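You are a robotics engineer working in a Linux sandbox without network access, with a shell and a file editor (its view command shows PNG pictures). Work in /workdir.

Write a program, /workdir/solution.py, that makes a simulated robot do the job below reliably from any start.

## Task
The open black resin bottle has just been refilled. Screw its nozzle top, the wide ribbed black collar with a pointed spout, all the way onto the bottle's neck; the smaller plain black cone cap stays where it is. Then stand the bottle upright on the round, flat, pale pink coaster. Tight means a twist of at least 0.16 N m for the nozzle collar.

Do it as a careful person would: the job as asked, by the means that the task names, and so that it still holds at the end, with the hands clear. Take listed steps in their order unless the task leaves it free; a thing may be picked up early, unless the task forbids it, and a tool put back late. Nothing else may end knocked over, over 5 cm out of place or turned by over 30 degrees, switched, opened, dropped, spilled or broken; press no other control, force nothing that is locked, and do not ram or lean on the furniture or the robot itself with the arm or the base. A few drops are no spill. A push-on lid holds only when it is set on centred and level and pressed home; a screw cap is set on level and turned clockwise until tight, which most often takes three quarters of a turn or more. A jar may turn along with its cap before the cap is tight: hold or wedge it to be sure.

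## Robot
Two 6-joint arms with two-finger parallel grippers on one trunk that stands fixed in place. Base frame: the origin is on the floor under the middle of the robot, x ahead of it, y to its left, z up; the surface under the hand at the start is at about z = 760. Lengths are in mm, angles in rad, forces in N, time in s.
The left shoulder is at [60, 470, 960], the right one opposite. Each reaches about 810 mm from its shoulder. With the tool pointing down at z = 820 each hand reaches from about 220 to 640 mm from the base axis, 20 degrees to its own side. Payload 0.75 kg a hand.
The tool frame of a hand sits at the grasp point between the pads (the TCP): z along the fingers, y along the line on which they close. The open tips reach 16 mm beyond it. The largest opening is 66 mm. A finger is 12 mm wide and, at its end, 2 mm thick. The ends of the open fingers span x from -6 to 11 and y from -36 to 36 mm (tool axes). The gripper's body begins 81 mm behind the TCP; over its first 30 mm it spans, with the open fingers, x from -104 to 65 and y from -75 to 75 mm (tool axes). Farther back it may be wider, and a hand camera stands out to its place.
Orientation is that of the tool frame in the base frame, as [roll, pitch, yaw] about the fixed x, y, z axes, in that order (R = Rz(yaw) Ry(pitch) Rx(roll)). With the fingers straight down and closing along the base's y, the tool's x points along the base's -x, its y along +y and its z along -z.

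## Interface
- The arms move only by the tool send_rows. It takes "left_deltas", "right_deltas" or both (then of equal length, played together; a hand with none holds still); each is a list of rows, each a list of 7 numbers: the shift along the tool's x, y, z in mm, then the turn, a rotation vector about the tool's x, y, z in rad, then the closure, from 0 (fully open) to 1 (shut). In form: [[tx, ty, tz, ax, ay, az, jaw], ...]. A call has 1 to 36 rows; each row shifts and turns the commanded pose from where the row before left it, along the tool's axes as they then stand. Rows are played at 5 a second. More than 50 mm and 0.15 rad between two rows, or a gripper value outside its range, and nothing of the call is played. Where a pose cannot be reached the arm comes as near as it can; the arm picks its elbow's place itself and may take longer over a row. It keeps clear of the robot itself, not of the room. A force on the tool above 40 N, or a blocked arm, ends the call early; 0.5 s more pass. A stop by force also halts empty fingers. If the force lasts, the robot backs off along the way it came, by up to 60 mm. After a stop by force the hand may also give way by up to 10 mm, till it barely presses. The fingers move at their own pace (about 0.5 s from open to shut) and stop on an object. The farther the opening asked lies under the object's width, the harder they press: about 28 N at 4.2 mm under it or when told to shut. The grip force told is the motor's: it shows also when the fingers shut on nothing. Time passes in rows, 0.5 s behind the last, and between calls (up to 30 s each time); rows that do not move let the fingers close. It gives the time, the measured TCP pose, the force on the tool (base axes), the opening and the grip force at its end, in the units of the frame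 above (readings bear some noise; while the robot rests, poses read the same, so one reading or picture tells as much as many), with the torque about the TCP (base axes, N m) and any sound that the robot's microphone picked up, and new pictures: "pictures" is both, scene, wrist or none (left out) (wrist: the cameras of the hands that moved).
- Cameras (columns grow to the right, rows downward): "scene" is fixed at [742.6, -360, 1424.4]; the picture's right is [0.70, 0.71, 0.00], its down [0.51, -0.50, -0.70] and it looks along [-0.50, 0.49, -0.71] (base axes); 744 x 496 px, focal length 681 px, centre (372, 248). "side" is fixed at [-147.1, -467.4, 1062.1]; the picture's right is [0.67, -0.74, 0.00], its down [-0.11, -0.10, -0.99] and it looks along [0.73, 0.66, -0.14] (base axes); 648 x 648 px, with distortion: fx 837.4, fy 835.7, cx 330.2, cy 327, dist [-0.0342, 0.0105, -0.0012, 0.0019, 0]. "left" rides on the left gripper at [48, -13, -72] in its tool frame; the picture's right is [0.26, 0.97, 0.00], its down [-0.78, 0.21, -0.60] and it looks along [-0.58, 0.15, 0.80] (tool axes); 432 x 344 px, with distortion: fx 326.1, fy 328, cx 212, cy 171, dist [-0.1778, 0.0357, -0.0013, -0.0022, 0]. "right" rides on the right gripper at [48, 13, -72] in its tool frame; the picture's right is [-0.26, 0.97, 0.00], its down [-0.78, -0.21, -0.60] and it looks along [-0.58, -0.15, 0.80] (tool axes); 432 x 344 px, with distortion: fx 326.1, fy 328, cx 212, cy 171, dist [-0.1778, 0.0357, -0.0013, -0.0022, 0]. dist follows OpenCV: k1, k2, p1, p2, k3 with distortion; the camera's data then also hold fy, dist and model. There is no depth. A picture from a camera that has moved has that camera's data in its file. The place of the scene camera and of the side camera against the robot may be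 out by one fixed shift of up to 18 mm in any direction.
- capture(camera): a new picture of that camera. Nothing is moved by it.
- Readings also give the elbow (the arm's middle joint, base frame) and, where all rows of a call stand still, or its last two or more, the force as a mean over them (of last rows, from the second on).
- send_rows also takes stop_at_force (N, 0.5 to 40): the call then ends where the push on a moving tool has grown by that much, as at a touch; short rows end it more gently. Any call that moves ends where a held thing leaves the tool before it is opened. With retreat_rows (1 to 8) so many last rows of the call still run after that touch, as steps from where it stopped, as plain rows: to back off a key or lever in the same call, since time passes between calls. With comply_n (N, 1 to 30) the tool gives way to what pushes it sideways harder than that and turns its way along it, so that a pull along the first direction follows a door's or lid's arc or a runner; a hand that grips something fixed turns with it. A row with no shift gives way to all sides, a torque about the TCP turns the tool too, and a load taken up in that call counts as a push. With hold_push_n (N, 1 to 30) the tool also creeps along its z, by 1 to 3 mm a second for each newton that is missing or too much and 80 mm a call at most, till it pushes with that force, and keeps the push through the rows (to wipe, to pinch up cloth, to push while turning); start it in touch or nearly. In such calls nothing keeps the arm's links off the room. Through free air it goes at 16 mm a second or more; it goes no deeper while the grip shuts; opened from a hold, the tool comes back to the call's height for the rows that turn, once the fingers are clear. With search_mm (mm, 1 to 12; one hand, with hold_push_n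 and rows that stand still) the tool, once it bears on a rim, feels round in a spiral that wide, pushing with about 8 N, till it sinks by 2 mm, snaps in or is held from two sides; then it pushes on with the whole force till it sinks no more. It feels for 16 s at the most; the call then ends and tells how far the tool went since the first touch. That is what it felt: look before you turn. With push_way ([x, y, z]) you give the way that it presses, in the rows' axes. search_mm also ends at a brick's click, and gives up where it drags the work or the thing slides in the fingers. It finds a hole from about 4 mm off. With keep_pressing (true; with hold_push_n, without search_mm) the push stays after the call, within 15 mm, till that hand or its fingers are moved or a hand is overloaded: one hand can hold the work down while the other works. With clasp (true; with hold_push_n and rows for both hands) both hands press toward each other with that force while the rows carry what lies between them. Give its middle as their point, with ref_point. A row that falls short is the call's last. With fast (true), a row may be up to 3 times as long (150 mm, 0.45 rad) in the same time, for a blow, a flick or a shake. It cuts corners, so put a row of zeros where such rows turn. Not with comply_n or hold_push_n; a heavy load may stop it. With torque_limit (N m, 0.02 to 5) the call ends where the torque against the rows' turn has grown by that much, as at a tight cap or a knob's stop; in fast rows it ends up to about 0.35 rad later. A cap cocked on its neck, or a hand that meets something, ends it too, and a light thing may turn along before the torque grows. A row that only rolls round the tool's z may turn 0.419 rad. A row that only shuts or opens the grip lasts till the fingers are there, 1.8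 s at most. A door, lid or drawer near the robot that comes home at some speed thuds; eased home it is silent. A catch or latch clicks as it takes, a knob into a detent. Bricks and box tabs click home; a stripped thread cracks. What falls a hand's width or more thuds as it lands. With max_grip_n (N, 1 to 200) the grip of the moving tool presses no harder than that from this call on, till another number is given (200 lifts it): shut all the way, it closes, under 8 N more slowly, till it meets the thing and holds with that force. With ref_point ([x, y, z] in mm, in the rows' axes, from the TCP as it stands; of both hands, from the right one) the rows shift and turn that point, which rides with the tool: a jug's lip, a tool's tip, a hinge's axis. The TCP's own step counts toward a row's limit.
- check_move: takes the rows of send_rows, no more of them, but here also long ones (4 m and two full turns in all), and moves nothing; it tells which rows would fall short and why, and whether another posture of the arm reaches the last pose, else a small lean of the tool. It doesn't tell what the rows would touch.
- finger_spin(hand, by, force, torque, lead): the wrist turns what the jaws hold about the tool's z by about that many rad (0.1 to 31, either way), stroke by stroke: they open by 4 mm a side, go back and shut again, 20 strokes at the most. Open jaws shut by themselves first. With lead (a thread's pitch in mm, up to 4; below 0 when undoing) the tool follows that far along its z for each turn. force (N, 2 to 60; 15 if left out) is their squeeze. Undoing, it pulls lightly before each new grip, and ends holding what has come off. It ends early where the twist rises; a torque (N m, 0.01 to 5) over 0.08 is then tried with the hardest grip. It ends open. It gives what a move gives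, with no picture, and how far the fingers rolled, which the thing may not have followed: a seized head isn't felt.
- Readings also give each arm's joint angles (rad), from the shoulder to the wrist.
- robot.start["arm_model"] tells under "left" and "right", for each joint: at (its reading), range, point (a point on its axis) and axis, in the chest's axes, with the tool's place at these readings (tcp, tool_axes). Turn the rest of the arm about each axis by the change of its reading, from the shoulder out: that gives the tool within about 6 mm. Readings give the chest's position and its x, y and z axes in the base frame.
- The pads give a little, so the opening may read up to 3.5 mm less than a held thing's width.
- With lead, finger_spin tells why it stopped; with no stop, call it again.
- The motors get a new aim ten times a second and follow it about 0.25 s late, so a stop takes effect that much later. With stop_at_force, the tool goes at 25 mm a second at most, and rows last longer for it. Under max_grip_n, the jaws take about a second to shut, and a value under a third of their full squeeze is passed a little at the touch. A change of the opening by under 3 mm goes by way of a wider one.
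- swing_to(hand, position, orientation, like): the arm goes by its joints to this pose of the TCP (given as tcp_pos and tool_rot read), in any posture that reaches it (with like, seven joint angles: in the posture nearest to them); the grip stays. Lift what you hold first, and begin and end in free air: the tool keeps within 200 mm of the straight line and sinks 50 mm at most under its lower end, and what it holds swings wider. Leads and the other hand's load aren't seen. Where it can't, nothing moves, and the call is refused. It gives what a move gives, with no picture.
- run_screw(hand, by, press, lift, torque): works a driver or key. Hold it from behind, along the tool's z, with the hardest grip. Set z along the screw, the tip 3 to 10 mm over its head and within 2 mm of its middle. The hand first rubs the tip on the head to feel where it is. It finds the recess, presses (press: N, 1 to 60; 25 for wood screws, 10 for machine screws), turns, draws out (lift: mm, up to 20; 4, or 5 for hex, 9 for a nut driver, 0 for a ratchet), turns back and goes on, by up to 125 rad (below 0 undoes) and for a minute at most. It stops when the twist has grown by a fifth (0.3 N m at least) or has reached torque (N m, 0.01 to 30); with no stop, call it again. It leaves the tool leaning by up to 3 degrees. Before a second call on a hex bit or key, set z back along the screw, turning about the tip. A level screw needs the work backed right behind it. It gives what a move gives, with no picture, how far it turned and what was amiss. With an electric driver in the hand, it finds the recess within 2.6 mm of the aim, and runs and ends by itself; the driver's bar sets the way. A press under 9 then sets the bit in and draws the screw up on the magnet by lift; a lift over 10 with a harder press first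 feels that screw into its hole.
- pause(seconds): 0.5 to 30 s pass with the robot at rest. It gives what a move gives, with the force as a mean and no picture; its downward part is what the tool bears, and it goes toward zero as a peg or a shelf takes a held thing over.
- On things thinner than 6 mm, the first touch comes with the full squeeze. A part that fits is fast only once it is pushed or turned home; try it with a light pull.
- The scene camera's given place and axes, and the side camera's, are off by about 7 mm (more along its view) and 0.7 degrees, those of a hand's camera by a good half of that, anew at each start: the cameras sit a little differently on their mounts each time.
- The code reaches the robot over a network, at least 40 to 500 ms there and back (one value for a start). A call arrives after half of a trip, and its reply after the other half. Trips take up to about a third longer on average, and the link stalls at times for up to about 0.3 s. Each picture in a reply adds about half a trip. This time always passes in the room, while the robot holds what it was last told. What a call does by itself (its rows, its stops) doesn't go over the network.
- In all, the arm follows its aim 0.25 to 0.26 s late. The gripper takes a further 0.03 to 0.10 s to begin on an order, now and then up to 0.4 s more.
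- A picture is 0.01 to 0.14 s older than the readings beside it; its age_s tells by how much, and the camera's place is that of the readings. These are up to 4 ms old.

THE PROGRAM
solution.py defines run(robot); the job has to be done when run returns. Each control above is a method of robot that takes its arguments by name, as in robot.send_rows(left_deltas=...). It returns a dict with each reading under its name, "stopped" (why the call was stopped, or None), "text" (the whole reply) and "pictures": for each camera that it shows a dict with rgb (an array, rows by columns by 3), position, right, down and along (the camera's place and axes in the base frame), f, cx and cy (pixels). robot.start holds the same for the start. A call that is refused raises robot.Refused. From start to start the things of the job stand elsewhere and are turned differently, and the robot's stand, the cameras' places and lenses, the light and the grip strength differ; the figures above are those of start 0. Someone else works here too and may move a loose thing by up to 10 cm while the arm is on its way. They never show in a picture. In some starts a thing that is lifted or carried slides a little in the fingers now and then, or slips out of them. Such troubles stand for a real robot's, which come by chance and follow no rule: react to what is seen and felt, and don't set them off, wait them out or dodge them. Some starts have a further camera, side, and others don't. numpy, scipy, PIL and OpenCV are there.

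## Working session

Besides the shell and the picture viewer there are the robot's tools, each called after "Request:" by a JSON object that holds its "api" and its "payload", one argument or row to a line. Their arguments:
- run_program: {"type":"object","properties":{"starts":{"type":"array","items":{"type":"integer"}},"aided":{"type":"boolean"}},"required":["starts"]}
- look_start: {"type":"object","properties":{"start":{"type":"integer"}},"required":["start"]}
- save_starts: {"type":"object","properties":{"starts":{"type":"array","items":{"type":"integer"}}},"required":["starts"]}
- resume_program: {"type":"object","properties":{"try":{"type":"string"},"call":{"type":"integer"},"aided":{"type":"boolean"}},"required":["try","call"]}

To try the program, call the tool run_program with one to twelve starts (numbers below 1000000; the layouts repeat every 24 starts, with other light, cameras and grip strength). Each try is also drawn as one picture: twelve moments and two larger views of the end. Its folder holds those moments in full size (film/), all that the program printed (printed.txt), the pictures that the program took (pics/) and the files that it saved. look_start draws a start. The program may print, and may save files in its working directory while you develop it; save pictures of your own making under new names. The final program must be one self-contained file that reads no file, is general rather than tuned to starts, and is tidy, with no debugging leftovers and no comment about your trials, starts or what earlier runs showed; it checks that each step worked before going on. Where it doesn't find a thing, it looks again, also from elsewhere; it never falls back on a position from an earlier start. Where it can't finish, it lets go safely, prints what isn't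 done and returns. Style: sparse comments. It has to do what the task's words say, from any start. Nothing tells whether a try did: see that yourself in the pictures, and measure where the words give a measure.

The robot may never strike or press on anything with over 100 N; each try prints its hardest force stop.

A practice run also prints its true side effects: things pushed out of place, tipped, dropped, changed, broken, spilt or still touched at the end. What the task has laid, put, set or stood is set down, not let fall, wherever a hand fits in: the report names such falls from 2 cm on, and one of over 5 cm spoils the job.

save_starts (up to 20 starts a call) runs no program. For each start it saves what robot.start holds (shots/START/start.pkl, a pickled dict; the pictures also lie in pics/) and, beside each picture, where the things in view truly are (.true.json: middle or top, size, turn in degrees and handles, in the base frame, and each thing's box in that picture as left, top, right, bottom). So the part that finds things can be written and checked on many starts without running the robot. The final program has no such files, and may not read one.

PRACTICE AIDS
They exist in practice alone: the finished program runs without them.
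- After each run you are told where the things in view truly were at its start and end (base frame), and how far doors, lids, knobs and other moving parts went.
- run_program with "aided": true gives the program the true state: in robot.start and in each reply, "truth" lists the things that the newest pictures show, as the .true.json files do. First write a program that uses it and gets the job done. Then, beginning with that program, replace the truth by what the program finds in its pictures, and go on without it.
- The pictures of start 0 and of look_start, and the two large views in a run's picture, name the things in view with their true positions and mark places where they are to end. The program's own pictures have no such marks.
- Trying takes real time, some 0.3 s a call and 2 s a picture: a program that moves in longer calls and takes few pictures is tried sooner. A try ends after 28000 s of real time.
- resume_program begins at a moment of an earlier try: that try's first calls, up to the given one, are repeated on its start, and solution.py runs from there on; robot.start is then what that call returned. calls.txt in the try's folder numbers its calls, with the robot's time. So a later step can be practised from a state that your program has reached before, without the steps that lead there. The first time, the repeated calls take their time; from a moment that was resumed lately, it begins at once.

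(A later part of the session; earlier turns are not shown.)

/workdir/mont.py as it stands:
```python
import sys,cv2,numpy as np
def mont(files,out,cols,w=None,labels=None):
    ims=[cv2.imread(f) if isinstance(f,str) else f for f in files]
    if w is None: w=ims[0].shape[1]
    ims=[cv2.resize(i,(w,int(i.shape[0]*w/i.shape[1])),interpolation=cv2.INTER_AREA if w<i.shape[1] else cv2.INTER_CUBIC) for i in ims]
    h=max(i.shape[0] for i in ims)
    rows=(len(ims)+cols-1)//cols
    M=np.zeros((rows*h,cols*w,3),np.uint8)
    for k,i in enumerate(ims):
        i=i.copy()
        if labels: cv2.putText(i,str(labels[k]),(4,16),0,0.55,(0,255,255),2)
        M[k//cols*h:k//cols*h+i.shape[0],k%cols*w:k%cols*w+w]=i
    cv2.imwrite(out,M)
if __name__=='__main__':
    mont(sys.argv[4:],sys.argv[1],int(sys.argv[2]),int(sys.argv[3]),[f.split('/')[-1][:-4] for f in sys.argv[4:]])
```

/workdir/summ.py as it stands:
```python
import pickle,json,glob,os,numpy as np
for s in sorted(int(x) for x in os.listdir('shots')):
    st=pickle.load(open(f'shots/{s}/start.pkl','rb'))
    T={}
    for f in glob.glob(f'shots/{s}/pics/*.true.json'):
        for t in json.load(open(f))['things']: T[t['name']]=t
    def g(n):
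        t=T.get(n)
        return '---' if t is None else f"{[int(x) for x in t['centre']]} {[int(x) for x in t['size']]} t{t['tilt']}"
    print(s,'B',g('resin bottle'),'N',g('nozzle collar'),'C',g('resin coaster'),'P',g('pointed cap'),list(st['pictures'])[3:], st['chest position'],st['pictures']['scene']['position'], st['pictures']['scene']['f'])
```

```bash
cd /workdir && cat src/20_things.py src/30_rig.py src/90_debug.py dev/core.py dev/exp1.py
```

```text
class Shape:
    """A round thing, given by its profile: (radius, height) from the foot to the top."""

    def __init__(self, name, profile, black=True):
        self.name, self.black = name, black
        self.profile = np.array(profile, float)
        self.radius, self.height = self.profile.max(0)
        around = np.linspace(0, 2 * np.pi, 60, endpoint=False)
        self.spokes = np.c_[np.cos(around), np.sin(around), 0 * around]
        self.rings = self.profile[:, :1, None] * self.spokes + self.profile[:, 1:, None] * UP

    def contrast(self, view):
        """The picture as values that are about 1 on wood and under 0.4 on this thing."""
        red, _, blue = cv2.split(((view.rgb + 1) / view.wood_colour).astype(np.float32))
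        if self.black:
            return red
        return cv2.GaussianBlur(1 - 3 * np.log((blue + 0.15) / (red + 0.15)) * (red > 0.4), (0, 0), 0.7)

    def mask(self, view, pose, zoom=1):
        rings = ((view.project(self.rings @ pose[:3, :3].T + pose[:3, 3]) + 0.5) * zoom - 0.5) * 16
        mask = np.zeros(view.size[::-1] * zoom, np.uint8)
        for k in range(len(rings) - 1):
            hull = cv2.convexHull(np.round(rings[k:k + 2].reshape(-1, 2)).astype(np.int32))
            cv2.fillConvexPoly(mask, hull, 1, shift=4)
        return mask

    def outline(self, view, pose):
        """Points on the outline: in space, in the picture, and their outward ways there."""
        eye = (view.pose[:3, 3] - pose[:3, 3]) @ pose[:3, :3]
        sides = np.diff(np.r_[[[0, 0]], self.profile, [[0, self.height]]], axis=0)
        normals = unit(sides[:, ::-1] * [1, -1])
        points, outward = [], []
        for k, ring in enumerate(self.rings):
            below, above = (n[0] * self.spokes + n[1] * UP for n in normals[k:k + 2])
            rim = (below * (eye - ring)).sum(1) * (above * (eye - ring)).sum(1) < 0
            way = unit(np.cross(np.cross(UP, self.spokes), eye - ring))
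            way *= np.sign((way * (below + above)).sum(1))[:, None]
            rim &= np.arange(len(ring)) % max(1, round(14 / self.profile[k, 0])) == 0
            points += list(ring[rim])
            outward += list(way[rim])
        for (radius, z), side, normal in zip(self.profile, sides[1:-1], normals[1:-1]):
            cosine = (normal[0] * radius + normal[1] * (z - eye[2])) / max(normal[0] * np.hypot(*eye[:2]), 1e-6)
            count = int(np.linalg.norm(side) / 2)
            for way in (-1, 1) if abs(cosine) < 1 else ():
                bearing = np.arctan2(eye[1], eye[0]) + way * np.arccos(cosine)
                spoke = np.array([np.cos(bearing), np.sin(bearing), 0])
                points += [(radius + side[0] * t) * spoke + (z + side[1] * t) * UP
                           for t in (np.arange(count) + 0.5) / max(count, 1)]
                outward += [normal[0] * spoke + normal[1] * UP] * count
        points = np.reshape(points, (-1, 3)) @ pose[:3, :3].T + pose[:3, 3]
        pixels = view.project(points)
        ways = unit(view.project(points + 0.1 * np.reshape(outward, (-1, 3)) @ pose[:3, :3].T) - pixels)
        outer = (sample(self.mask(view, pose, 2), (pixels + 1.5 * ways) * 2 + 0.5) == 0) | ~view.shows(pixels)
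        return points[outer], pixels[outer], ways[outer]

    def edges(self, view, image, pixels, ways, reach):
        """How far outward of each outline point the picture's edge lies, and whether there is one."""
        offsets = np.arange(-reach - 3, reach + 3.01, 0.5)
        spots = pixels[:, None] + offsets[:, None] * ways[:, None]
        along = ways[:, None, ::-1] * [1, -1]
        values = sum(sample(image, spots + k * along) for k in (-1, 0, 1)) / 3
        inner, outer = values[:, :-10], values[:, 10:]
        rise = values[:, 7:-3] - values[:, 3:-7]
        valid = (inner < 0.45) & (outer - inner > 0.14) & (outer > 1.8 * inner) & view.shows(spots[:, 5:-5], 3)
        peak = valid[:, 1:-1] & (rise[:, 1:-1] >= rise[:, :-2]) & (rise[:, 1:-1] > rise[:, 2:])
        merit = peak * rise[:, 1:-1] / (1 + (offsets[6:-6] / reach) ** 2)
        best, each = merit.argmax(1), np.arange(len(pixels))
        before, top, after = (rise[each, best + k] for k in range(3))
        fine = 0.25 * (after - before) / np.maximum(2 * top - before - after, 1e-6)
        return offsets[best + 6] + np.clip(fine, -0.5, 0.5), merit[each, best] > 0.04

    def fit(self, views, pose, spread=(20, 20, 0, 0, 0, 0), reaches=(6, 4, 2.5, 1.5, 1, 1)):
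        """Moves pose, as far as spread allows, until the outline lies on the pictures' edges."""
        start, images = pose, [self.contrast(view) for view in views]
        prior = np.diag(np.maximum(spread, 1e-5) ** -2.0)
        for reach in reaches:
            normal, pull = prior.copy(), -prior @ gap(pose, start)
            for view, image in zip(views, images):
                points, pixels, ways = self.outline(view, pose)
                if not view.shows(pixels).any():
                    continue
                scale = view.focal[0] / np.linalg.norm(points.mean(0) - view.pose[:3, 3])
                offset, found = self.edges(view, image, pixels, ways, max(2, round(reach * scale)))
                levers = points - pose[:3, 3]
                jacobian = slopes(lambda d: (view.project(points + d[:3] + np.cross(d[3:], levers)) * ways).sum(1), 6)[1]
                noise = np.hypot(0.7, 0.7 * scale)
                weight = found / (1 + (offset / max(0.7, 0.5 * reach * scale)) ** 2) ** 2 / noise ** 2
                normal += jacobian.T @ (jacobian * weight[:, None])
                pull += jacobian.T @ (weight * offset)
            pose = nudged(pose, np.linalg.solve(normal, pull))
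        return pose

    def evidence(self, view, pose):
        """The shares of the outline that the picture confirms and that it contradicts."""
        points, pixels, ways = self.outline(view, pose)
        shown = view.shows(pixels, 4)
        if not shown.any():
            return 0.0, 0.0
        image = self.contrast(view)
        scale = view.focal[0] / np.linalg.norm(points.mean(0) - view.pose[:3, 3])
        slack = max(0.9, 0.8 * scale)
        offset, found = self.edges(view, image, pixels, ways, round(2 * slack))
        good = shown & found & (np.abs(offset) < slack)
        bad = shown & ~good & (sample(image, pixels - (slack + 1) * ways) > 0.6)
        return good.mean(), bad.mean()

    def merit(self, views, pose):
        return sum(max(good - 2 * bad, -0.5) for good, bad in (self.evidence(view, pose) for view in views))

    def candidates(self, view, most=4):
        """Places where this thing may stand, by one picture."""
        image = self.contrast(view)
        cells = np.stack(np.meshgrid(*(MAP_CORNER[k] + np.arange(0, MAP_SIZE[k], 3) for k in (0, 1))), -1)
        feet = np.dstack([cells, np.full(cells.shape[:2], BENCH)])
        middle = view.project(feet + 0.2 * self.height * UP)
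        likely = view.shows(middle) & (sample(cv2.erode(image, np.ones((5, 5))), middle) < 0.5)
        feet = feet[likely]
        toward = unit((view.pose[:3, 3] - feet) * [1, 1, 0])
        across = np.cross(UP, toward)

        def filled(radius, bearing, z):
            pixels = view.project(feet + radius * (np.cos(bearing) * toward + np.sin(bearing) * across) + z * UP)
            return np.where(view.shows(pixels), np.clip(2 - sample(image, pixels) / 0.3, 0, 1), 0.5)

        bearings = np.linspace(-1, 1, 9) * (1.6 if self.black else 2.8)
        foot = np.mean([filled(self.radius - 3, b, 3) - filled(self.radius + 4, b, 3) for b in bearings], 0)
        spine = np.mean([filled(0, 0, z) for z in np.linspace(0.1, 0.9, 6) * self.height], 0)
        score = np.zeros(likely.shape)
        score[likely] = foot * spine
        peaks = np.argwhere((score == ndimage.maximum_filter(score, 9)) & (score > 0.35))
        return [standing(cells[i, j]) for i, j in sorted(peaks, key=lambda p: -score[p[0], p[1]])[:most]]


BOTTLE = Shape("bottle", [(19, 0), (20.5, 2), (20.5, 76), (19.5, 80), (16, 84), (11.3, 87), (11.3, 103)])
NOZZLE = Shape("nozzle top", [(14.5, 0), (14.5, 21), (13.5, 22.5), (8.5, 22.6), (8.5, 28), (10, 28.5), (10, 30.5),
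                              (7, 31), (1.8, 68)])
CONE_CAP = Shape("cone cap", [(13, 0), (12.5, 12), (5, 45), (3, 48)])
COASTER = Shape("coaster", [(45, 0), (45, 5), (44, 6)], black=False)


class Rig:
    """Moves the arms by their true poses and takes pictures."""

    def __init__(self, robot):
        self.robot, self.reply = robot, robot.start
        self.arms = {name: Arm(name, robot.start) for name in ("left", "right")}
        self.calibration = Calibration(list(self.arms.values()))
        self.first = {name: View(name, picture, self.arms.get(name))
                      for name, picture in robot.start["pictures"].items()}
        self.fixed = [name for name in self.first if name not in self.arms]

    def look(self, name, calibrate=True):
        view = View(name, self.robot.capture(camera=name)["pictures"][name], self.arms.get(name))
        if not view.arm:
            view.pose = self.first[name].pose
        elif calibrate:
            self.calibration.add(view)
        return view

    def take(self, reply):
        self.reply = reply
        for arm in self.arms.values():
            arm.read(reply)
        return reply

    def play(self, paths, **options):
        """Sends each arm's aim through its joint values; tells whether all rows were played."""
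        length = max(map(len, paths.values()))
        for first in range(0, length, 36):
            rows = {}
            for arm, path in paths.items():
                rows[arm.name + "_deltas"] = deltas = []
                for k in range(first, min(first + 36, length)):
                    aim = path[min(k, len(path) - 1)]
                    step = np.linalg.inv(arm.chain(arm.aim)[0]) @ arm.chain(aim)[0]
                    deltas.append(np.round([*step[:3, 3], *turn_vector(step[:3, :3]), arm.jaw], 7).tolist())
                    arm.aim = aim
            reply = self.take(self.robot.send_rows(**rows, **options))
            if reply["stopped"] or any("out of reach" in key for key in reply):
                for arm in paths:
                    arm.aim = arm.q.copy()
                return False
        return True

    def line(self, arm, poses, step):
        """Aims that carry the tool straight through these true poses, keeping its present lag."""
        q, path = arm.q, []
        for pose in poses:
            origin = arm.tool(q)
            way = gap(pose, origin)
            count = int(max(np.linalg.norm(way[:3]) / step, np.linalg.norm(way[3:]) / 0.11)) + 1
            for share in np.arange(1, count + 1) / count:
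                q = arm.solve(nudged(origin, way * share), q)
                if q is None:
                    raise Trouble(f"the {arm.name} hand cannot reach {np.round(pose[:3, 3])}")
                path.append(q + arm.aim - arm.q)
        return path

    def move(self, arm, *poses, step=20, **options):
        if not self.play({arm: self.line(arm, poses, step)}, **options):
            raise Trouble(f"the {arm.name} hand was stopped: {self.reply['stopped'] or 'out of reach'}")

    def settle(self, arm, pose, within=0.5, tries=8):
        for _ in range(tries):
            miss = gap(pose, arm.tool())
            if np.linalg.norm(miss * [1, 1, 0.5, 40, 40, 20]) < within:
                return True
            self.move(arm, pose, step=5)
        return False

    def swing(self, arm, q):
        pose, like = arm.chain(q)[0], np.zeros(7)
        like[arm.used] = q
        reply = self.take(self.robot.swing_to(
            hand=arm.name, position=pose[:3, 3].tolist(), like=like.tolist(),
            orientation=Rotation.from_matrix(pose[:3, :3]).as_euler("xyz").tolist()))
        arm.aim = arm.q.copy() if reply["stopped"] else q

    def grip(self, arm, jaw, **options):
        arm.jaw = jaw
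        self.play({arm: [arm.aim] * 3}, **options)


import pickle as _pk, time as _tm, traceback as _tb
np.set_printoptions(precision=2, suppress=True, linewidth=200)
class _Log:
    def __init__(s, robot):
        s.r = robot; s.start = robot.start; s.Refused = robot.Refused; s.log = [('start', {}, robot.start)]
    def __getattr__(s, name):
        def call(**k):
            try: r = getattr(s.r, name)(**k)
            except s.Refused as e:
                s.log.append((name, k, {'refused': str(e)})); print('  REFUSED', name, e); raise
            s.log.append((name, k, r))
            known = ('text','clock','tcp_pos','tool_rot','contact_force','mean force','_torque','_opening','gripper_force','joint angles','_elbow','joints allow','chest ','truth','pictures','taken')
            x = {a: b for a, b in r.items() if b and not any(w in a for w in known)}
            if x: print('  #%d' % (len(s.log) - 1), name, r.get('clock'), x)
            return r
        return call
_run = run
def run(robot):
    L = _Log(robot); t = _tm.time(); c = _tm.process_time()
    try: _run(L)
    except Exception: print(_tb.format_exc())
    finally:
        _pk.dump(L.log, open('log.pkl', 'wb')); print('real %.0f cpu %.0f' % (_tm.time() - t, _tm.process_time() - c))
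import glob,pickle,sys
exec(''.join(open(f).read() for f in sorted(glob.glob('/workdir/src/[1-8]*.py'))))
np.set_printoptions(precision=2,suppress=True,linewidth=200)
sys.path.insert(0,'/workdir')
from mont import mont
class Replay:
    class Refused(Exception): pass
    class End(BaseException): pass
    def __init__(s,d,upto=None):
        s.log=pickle.load(open(glob.glob(f'/workdir/runs/{d}*')[0]+'/log.pkl','rb'))[:upto];s.start=s.log[0][2];s.k=0
    def __getattr__(s,name):
        def call(**k):
            s.k+=1
            if s.k>=len(s.log) or s.log[s.k][0]!=name or k.get('camera')!=s.log[s.k][1].get('camera'): raise s.End(f'{s.k} {name}')
            r=s.log[s.k][2]
            if 'refused' in r: raise s.Refused(r['refused'])
            return r
        return call

SURVEY = [((300, 300, 1020), 20, 95, 0), ((500, 260, 980), 100, 85, 0), ((380, 160, 950), 15, 65, 0),
          ((420, 200, 1050), -30, 100, 0), ((330, 170, 960), 55, 100, 0), ((480, 200, 980), 33, 55, 130)]
def run(robot):
    rig = Rig(robot)
    views = list(rig.first.values())
    for (x, y, z), heading, pitch, roll in SURVEY:
        paths = {}
        for arm in rig.arms.values():
            pose = frame(pointing(-arm.side * heading, pitch, -arm.side * roll), [x, arm.side * y, z])
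            p = rig.line(arm, [pose], 30); paths[arm] = p + p[-1:] * 2
        print(rig.play(paths), [(a.q - a.aim) * 1000 for a in paths], rig.reply['clock'])
        views += [rig.look(n, False) for n in rig.arms]
    rig.calibration.rebuild(views)
    for a in rig.arms.values(): print(a.name, rig.calibration.ties(a), a.errors / Arm.SPREAD)
    def look(arm):
        v = rig.look(arm.name, False); p = v.pose; rig.calibration.add(v)
        print(arm.name, 'surprise', gap(v.pose, p) * [1, 1, 1, 57, 57, 57], 'q', arm.q, 'lag', (arm.q - arm.aim) * 1000, rig.reply['clock'])
    for arm in rig.arms.values():
        s = arm.side
        for (x, y, z), pitch, roll in [((480, 160, 930), 15, 150), ((400, 170, 950), 20, -140), ((450, 180, 930), 15, 0)]:
            rig.swing(arm, arm.solve(frame(pointing(arm.heading([x, s * y]), pitch, roll), [x, s * y, z])))
            rig.take(robot.pause(seconds=0.5))
            look(arm)
        rig.look('scene'); rig.look('side')
        rig.swing(arm, arm.solve(frame(pointing(arm.heading([400, s * 200]), 90), [400, s * 200, 950])))
        rig.take(robot.pause(seconds=0.5))
        look(arm)
        for p in [(430, 250, 850), (430, 250, 810), (400, 280, 830), (400, 280, 950)]:
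            pose = frame(pointing(arm.heading([p[0], s * p[1]]), 90), [p[0], s * p[1], p[2]])
            for k in range(6):
                rig.move(arm, pose, step=10)
                print('   miss', gap(arm.tool(), pose) * [1, 1, 1, 57, 57, 57], 'lag', (arm.q - arm.aim) * 1000)
            look(arm)
    for a in rig.arms.values(): print(a.name, rig.calibration.ties(a), a.errors / Arm.SPREAD)
    for v in rig.calibration.views:
        print(v.name, gap(v.pose, v.arm.camera(v.q) if v.arm else v.told) * [1, 1, 1, 57, 57, 57])
```

```bash
cd /workdir && cat mont.py dev/t7.py dev/exp2.py dev/t5.py && python3 summ.py | head -60 && python3 mont.py v/s0.png 2 700 start0/pics/000_scene.png start0/pics/000_side.png start0/pics/000_left.png start0/pics/000_right.png
```

```text
import sys,cv2,numpy as np
def mont(files,out,cols,w=None,labels=None):
    ims=[cv2.imread(f) if isinstance(f,str) else f for f in files]
    if w is None: w=ims[0].shape[1]
    ims=[cv2.resize(i,(w,int(i.shape[0]*w/i.shape[1])),interpolation=cv2.INTER_AREA if w<i.shape[1] else cv2.INTER_CUBIC) for i in ims]
    h=max(i.shape[0] for i in ims)
    rows=(len(ims)+cols-1)//cols
    M=np.zeros((rows*h,cols*w,3),np.uint8)
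    for k,i in enumerate(ims):
        i=i.copy()
        if labels: cv2.putText(i,str(labels[k]),(4,16),0,0.55,(0,255,255),2)
        M[k//cols*h:k//cols*h+i.shape[0],k%cols*w:k%cols*w+w]=i
    cv2.imwrite(out,M)
if __name__=='__main__':
    mont(sys.argv[4:],sys.argv[1],int(sys.argv[2]),int(sys.argv[3]),[f.split('/')[-1][:-4] for f in sys.argv[4:]])
from core import *
import time
ims=[]
def crop(v,s,pose,z=300):
    P,U,W=s.outline(v,pose);c=(U.max(0)+U.min(0))/2;r=(U.max(0)-U.min(0)).max()*.6;k=z/2/r
    M=np.array([[k,0,z/2-k*c[0]],[0,k,z/2-k*c[1]]])
    im=cv2.warpAffine((255*(v.rgb[...,::-1]/255)**.6).astype(np.uint8),M,(z,z),flags=cv2.INTER_CUBIC)
    for u in U: cv2.circle(im,tuple(np.round((M@[*u,1])*16).astype(int)),12,(0,255,0),-1,cv2.LINE_AA,4)
    return im
if __name__=='__main__':
  for d in ('004_start0','004_start10'):
    V=pickle.load(open(f'/workdir/dev/{d}.pkl','rb'))
    for s in (BOTTLE,NOZZLE,CONE_CAP,COASTER):
        t=time.time();C=[]
        for v in V[:16]:
            for c in s.candidates(v):
                if all(np.linalg.norm(c-o)>8 for o in C): C.append(c)
        t1=time.time()
        S=sorted([(s.merit(V[:16],p),p[:3,3].round(1).tolist()) for p in [s.fit(V[:16],c) for c in C]])[::-1]
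        print(d,s.name,len(C),round(t1-t,1),round(time.time()-t1,1),[(round(float(a),1),b[:2]) for a,b in S[:4]])
        p=standing(S[0][1]);print('  ',np.array([s.evidence(v,p) for v in V[:16]]).T)
        print('   free',gap(s.fit(V,p,(5,5,5,.2,.2,0)),p))
        best=sorted(V,key=lambda v:-s.evidence(v,p)[0]*v.focal[0]/np.linalg.norm(v.pose[:3,3]-p[:3,3]))[:3]
        ims+=[crop(v,s,p) for v in best]
  mont(ims,'/workdir/v/a.png',6)

def run(robot):
    np.set_printoptions(formatter={'float':'{:6.1f}'.format})
    rig = Rig(robot); A = list(rig.arms.values()); Q = {}
    for arm in A:
        p = [400, arm.side * 150, 930]
        Q[arm] = arm.solve(frame(pointing(arm.heading(p), 90), p)); rig.swing(arm, Q[arm])
    def go(tag, offs):
        rig.play({a: [Q[a] + np.asarray(o) / 1000 for o in offs] for a in A})
        print(tag, *[x for a in A for x in ('lag', (a.q - a.aim) * 1000, gap(a.tool(), a.tool(a.aim))[:3])])
    rng = np.random.default_rng(0); big = np.array([12, 0, 20, 15, 18, 15])
    up = np.array([0, -1, 0, 0, 0, 0])
    for sign in (1, -1):
        for k in range(6):
            t = rng.uniform(-5, 5, 6)
            go('back ', [t + sign * big * f + up * 60 * f for f in (.5, 1, 1, .8, .6, .4, .2, 0, 0)])
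    for sign in (-1,):
        for k in range(6):
            t = rng.uniform(-5, 5, 6)
            go('ease ', [t + sign * big * f + up * 60 * f for f in (.5, 1, 1, .6, .4, .3, .2, .15, .1, .07, .04, .02, 0, 0)])
    for k in range(8):
        t = rng.uniform(-5, 5, 6)
        go('dith ', [t + up * 30] + [t + big * .8 * (1 - i / 16) * (1 if i // 2 % 2 else -1) + up * 60 * (1 - i / 16) ** 2 for i in range(17)])
    for k in range(8):
        t = rng.uniform(-5, 5, 6)
        go('dith1', [t + up * 30] + [t + big * .8 * (1 - i / 16) * (-1) ** i + up * 60 * (1 - i / 16) ** 2 for i in range(17)])
from core import *
import sys
np.set_printoptions(precision=1,suppress=True,linewidth=220,formatter={'float':'{:6.1f}'.format})
R=Replay(sys.argv[1]);arms={n:Arm(n,R.start) for n in('left','right')}
cmd={n:a.chain(a.q)[0] for n,a in arms.items()}
for i,(name,k,r) in enumerate(R.log):
    if 'clock' not in r or i==0: continue
    for n,a in arms.items():
        q0,a0=a.q,a.aim;a.read(r)
        if name=='swing_to' and k['hand']==n: cmd[n]=frame(Rotation.from_euler('xyz',k['orientation']).as_matrix(),k['position'])
        elif n+'_deltas' in k:
            for row in k[n+'_deltas']: cmd[n]=cmd[n]@frame(turn(row[3:6]),row[:3])
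        a.aim=a.solve(cmd[n],a.q)
        J=a.chain(a.q)[1];tau=J.T@np.r_[np.array(r[n+'_contact_force'])/1000,r[n+'_torque']]
        if n==sys.argv[2] and int(sys.argv[3])<=i<int(sys.argv[4]): print(f'{i:3d}',name[:5],'daim',np.clip((a.aim-a0)*1000,-999,999),'dq',np.clip((a.q-q0)*1000,-999,999),'lag',(a.q-a.aim)*1000,'tau',tau*[1,1,1,10,10,10])
0 B [427, -85, 811] [41, 41, 103] t0 N [500, -170, 794] [29, 29, 68] t0 C [500, 193, 763] [90, 90, 6] t0 P [670, -165, 784] [26, 26, 48] t0 ['side'] [0.0, 0.0, 959.9] [ 742.6 -360.  1424.4] 681.4
1 B [319, 20, 811] [41, 41, 103] t0 N [450, -120, 794] [29, 29, 68] t0 C [360, 134, 763] [90, 90, 6] t0 P [620, -115, 784] [26, 26, 48] t0 ['side'] [-0.2, 0.1, 960.2] [ 289.2 -606.9 1294.8] 681.4
2 B [357, 0, 811] [41, 41, 103] t0 N [500, -170, 794] [29, 29, 68] t0 C [434, 131, 763] [90, 90, 6] t0 P [670, -165, 784] [26, 26, 48] t0 ['side'] [0.1, 0.0, 959.9] [ 693.3  431.6 1414.8] 681.4
3 B [389, -60, 811] [41, 41, 103] t0 N [500, -270, 794] [29, 29, 68] t0 C [454, 124, 763] [90, 90, 6] t0 P --- ['side'] [0.1, -0.0, 960.0] [ 830.9  411.4 1820.1] 681.4
4 B [360, -12, 811] [41, 41, 103] t0 N [450, -170, 794] [29, 29, 68] t0 C [384, 203, 763] [90, 90, 6] t0 P [620, -165, 784] [26, 26, 48] t0 ['side'] [0.1, 0.0, 960.0] [ 590.3  476.9 1457.1] 587.4
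5 B [495, 65, 811] [41, 41, 103] t0 N [450, -20, 794] [29, 29, 68] t0 C [405, 242, 763] [90, 90, 6] t0 P [620, -15, 784] [26, 26, 48] t0 ['side'] [0.1, 0.2, 960.0] [ 742.3  486.4 1358. ] 648.3
6 B [377, -29, 811] [41, 41, 103] t0 N [500, -120, 794] [29, 29, 68] t0 C [396, 139, 763] [90, 90, 6] t0 P [670, -115, 784] [26, 26, 48] t0 ['side'] [0.0, 0.1, 960.0] [ 665.1 -506.4 1282.5] 681.4
7 B [377, -74, 811] [41, 41, 103] t0 N [500, -170, 794] [29, 29, 68] t0 C [484, 180, 763] [90, 90, 6] t0 P --- ['side'] [0.2, 0.1, 960.0] [ 691.  -519.9 1289.6] 681.4
8 B [354, 49, 811] [41, 41, 103] t0 N [500, -70, 794] [29, 29, 68] t0 C [513, 230, 763] [90, 90, 6] t0 P [670, -65, 784] [26, 26, 48] t0 ['side'] [-0.0, 0.0, 960.1] [ 735.5 -347.5 1376.6] 681.4
9 B [385, 21, 811] [41, 41, 103] t0 N [450, -120, 794] [29, 29, 68] t0 C [375, 138, 763] [90, 90, 6] t0 P [620, -115, 784] [26, 26, 48] t0 ['side'] [-0.1, 0.0, 960.0] [ 677.6  -94.5 1521. ] 681.4
10 B [357, 14, 811] [41, 41, 103] t0 N [450, -120, 794] [29, 29, 68] t0 C [407, 156, 763] [90, 90, 6] t0 P [620, -115, 784] [26, 26, 48] t0 ['side'] [0.1, -0.0, 960.0] [ 678.   173.4 1517.7] 640.8
11 B [474, -221, 811] [41, 41, 103] t0 N [304, -403, 794] [29, 29, 68] t0 C [374, -161, 763] [90, 90, 6] t0 P [428, -520, 784] [26, 26, 48] t0 ['side'] [-0.0, -0.2, 960.0] [ 140.  -816.  1274.2] 681.4
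12 B [364, 1, 811] [41, 41, 103] t0 N [450, -170, 794] [29, 29, 68] t0 C [442, 146, 763] [90, 90, 6] t0 P [620, -165, 784] [26, 26, 48] t0 ['side'] [0.2, 0.1, 960.1] [  57.6 -374.7 1491.8] 681.4
13 B [444, 32, 811] [41, 41, 103] t0 N [450, -120, 794] [29, 29, 68] t0 C [464, 160, 763] [90, 90, 6] t0 P [620, -115, 784] [26, 26, 48] t0 ['side'] [-0.0, -0.0, 960.0] [ 560.6 -481.1 1359.6] 681.4
14 B [410, 31, 811] [41, 41, 103] t0 N [400, -170, 794] [29, 29, 68] t0 C [426, 170, 763] [90, 90, 6] t0 P [570, -165, 784] [26, 26, 48] t0 ['side'] [0.0, 0.0, 960.0] [ 744.7  -77.2 1510.3] 681.4
15 B [465, -47, 811] [41, 41, 103] t0 N [500, -170, 794] [29, 29, 68] t0 C [555, 151, 763] [90, 90, 6] t0 P [670, -165, 784] [26, 26, 48] t0 ['side'] [-0.1, 0.1, 960.1] [ 701.8  448.3 1405.9] 560.8
16 B [347, -39, 811] [41, 41, 103] t0 N [450, -120, 794] [29, 29, 68] t0 C [369, 153, 763] [90, 90, 6] t0 P --- ['side'] [0.1, 0.1, 960.0] [ 709.  -191.2 1472. ] 681.4
17 B [367, -40, 811] [41, 41, 103] t0 N [500, -70, 794] [29, 29, 68] t0 C [406, 157, 763] [90, 90, 6] t0 P [670, -65, 784] [26, 26, 48] t0 ['side'] [-0.1, 0.2, 960.0] [ 782.4  224.  1406.7] 629.3
18 B [382, -126, 811] [41, 41, 103] t0 N [450, -120, 794] [29, 29, 68] t0 C [401, 182, 763] [90, 90, 6] t0 P [620, -115, 784] [26, 26, 48] t0 ['side'] [0.1, 0.0, 960.1] [ 418.2 -489.9 1398.2] 681.4
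19 B [404, -171, 811] [41, 41, 103] t0 N [500, -170, 794] [29, 29, 68] t0 C [419, 165, 763] [90, 90, 6] t0 P --- ['side'] [-0.2, 0.1, 960.0] [ 725.9 -498.1 1335.9] 681.4
20 B [353, -54, 811] [41, 41, 103] t0 N [400, -120, 794] [29, 29, 68] t0 C [369, 167, 763] [90, 90, 6] t0 P [570, -115, 784] [26, 26, 48] t0 ['side'] [0.2, 0.1, 960.2] [ 762.7  643.6 1621.8] 681.4
21 B [441, -105, 811] [41, 41, 103] t0 N [450, -170, 794] [29, 29, 68] t0 C [381, 119, 763] [90, 90, 6] t0 P [620, -165, 784] [26, 26, 48] t0 ['side'] [-0.0, 0.2, 960.1] [ 636.6  490.1 1342.2] 668.4
22 B [415, -46, 811] [41, 41, 103] t0 N [450, -120, 794] [29, 29, 68] t0 C [351, 145, 763] [90, 90, 6] t0 P [620, -115, 784] [26, 26, 48] t0 ['side'] [-0.1, 0.0, 960.0] [ 372.   593.8 1331.9] 594.3
23 B [497, -34, 811] [41, 41, 103] t0 N [450, -120, 794] [29, 29, 68] t0 C [358, 160, 763] [90, 90, 6] t0 P --- ['side'] [-0.0, -0.0, 960.0] [ 727.7  589.7 1736. ] 681.4
24 B [427, -85, 811] [41, 41, 103] t0 N [500, -170, 794] [29, 29, 68] t0 C [500, 193, 763] [90, 90, 6] t0 P [670, -165, 784] [26, 26, 48] t0 ['side'] [0.1, -0.1, 960.0] [ 768.3  424.5 1417. ] 610.2
25 B [319, 20, 811] [41, 41, 103] t0 N [450, -120, 794] [29, 29, 68] t0 C [360, 134, 763] [90, 90, 6] t0 P --- ['side'] [0.1, -0.2, 960.0] [ 560.6  529.2 1364.7] 667.2
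26 B [357, 0, 811] [41, 41, 103] t0 N [500, -170, 794] [29, 29, 68] t0 C [434, 131, 763] [90, 90, 6] t0 P [670, -165, 784] [26, 26, 48] t0 ['side'] [-0.2, 0.0, 960.1] [-107.3 -408.6 1404. ] 681.4
27 B [389, -60, 811] [41, 41, 103] t0 N [500, -270, 794] [29, 29, 68] t0 C [454, 124, 763] [90, 90, 6] t0 P [670, -265, 784] [26, 26, 48] t0 ['side'] [0.1, -0.0, 960.1] [ 817.2   -9.4 1512.1] 647.0
28 B [360, -12, 811] [41, 41, 103] t0 N [450, -170, 794] [29, 29, 68] t0 C [384, 203, 763] [90, 90, 6] t0 P [620, -165, 784] [26, 26, 48] t0 ['side'] [0.0, -0.0, 960.2] [-186.1  458.4 1341. ] 653.1
29 B [495, 65, 811] [41, 41, 103] t0 N [450, -20, 794] [29, 29, 68] t0 C [405, 242, 763] [90, 90, 6] t0 P [620, -15, 784] [26, 26, 48] t0 ['side'] [0.1, 0.1, 960.0] [ 764.9  482.6 1336.1] 651.5
30 B [377, -29, 811] [41, 41, 103] t0 N [500, -120, 794] [29, 29, 68] t0 C [396, 139, 763] [90, 90, 6] t0 P [670, -115, 784] [26, 26, 48] t0 ['side'] [0.1, -0.0, 960.1] [ 916.3  331.8 1782.2] 681.4
31 B [377, -74, 811] [41, 41, 103] t0 N [500, -170, 794] [29, 29, 68] t0 C [484, 180, 763] [90, 90, 6] t0 P [670, -165, 784] [26, 26, 48] t0 ['side'] [0.0, -0.0, 959.9] [ 829.8  -71.6 1485.2] 661.8
32 B [354, 49, 811] [41, 41, 103] t0 N [500, -70, 794] [29, 29, 68] t0 C [513, 230, 763] [90, 90, 6] t0 P [670, -65, 784] [26, 26, 48] t0 ['side'] [-0.1, -0.0, 959.9] [ 670.4 -310.4 1458.7] 681.4
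33 B [385, 21, 811] [41, 41, 103] t0 N [450, -120, 794] [29, 29, 68] t0 C [375, 138, 763] [90, 90, 6] t0 P --- ['side'] [-0.1, -0.1, 960.0] [-163.1  428.6 1314.8] 670.0
34 B [357, 14, 811] [41, 41, 103] t0 N [450, -120, 794] [29, 29, 68] t0 C [407, 156, 763] [90, 90, 6] t0 P [620, -115, 784] [26, 26, 48] t0 ['side'] [-0.1, -0.1, 960.1] [ 668.8 -272.6 1459.7] 681.4
35 B [474, -221, 811] [41, 41, 103] t0 N [304, -403, 794] [29, 29, 68] t0 C [374, -161, 763] [90, 90, 6] t0 P [428, -520, 784] [26, 26, 48] t0 ['side'] [0.0, -0.2, 959.8] [-172.  -399.6 1467.7] 681.4
36 B [364, 1, 811] [41, 41, 103] t0 N [450, -170, 794] [29, 29, 68] t0 C [442, 146, 763] [90, 90, 6] t0 P --- ['side'] [-0.1, 0.1, 960.0] [ 729.  -361.7 1387.6] 681.4
37 B [444, 32, 811] [41, 41, 103] t0 N [450, -120, 794] [29, 29, 68] t0 C [464, 160, 763] [90, 90, 6] t0 P [620, -115, 784] [26, 26, 48] t0 ['side'] [0.1, 0.1, 960.1] [ 700.7 -184.4 1500.8] 681.4
38 B [410, 31, 811] [41, 41, 103] t0 N [400, -170, 794] [29, 29, 68] t0 C [426, 170, 763] [90, 90, 6] t0 P [570, -165, 784] [26, 26, 48] t0 ['side'] [-0.1, -0.0, 960.0] [ 775.5 -567.1 1713. ] 681.4
39 B [465, -47, 811] [41, 41, 103] t0 N [500, -170, 794] [29, 29, 68] t0 C [555, 151, 763] [90, 90, 6] t0 P --- ['side'] [0.0, -0.1, 960.1] [ 629.5  512.5 1384.3] 561.6
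```

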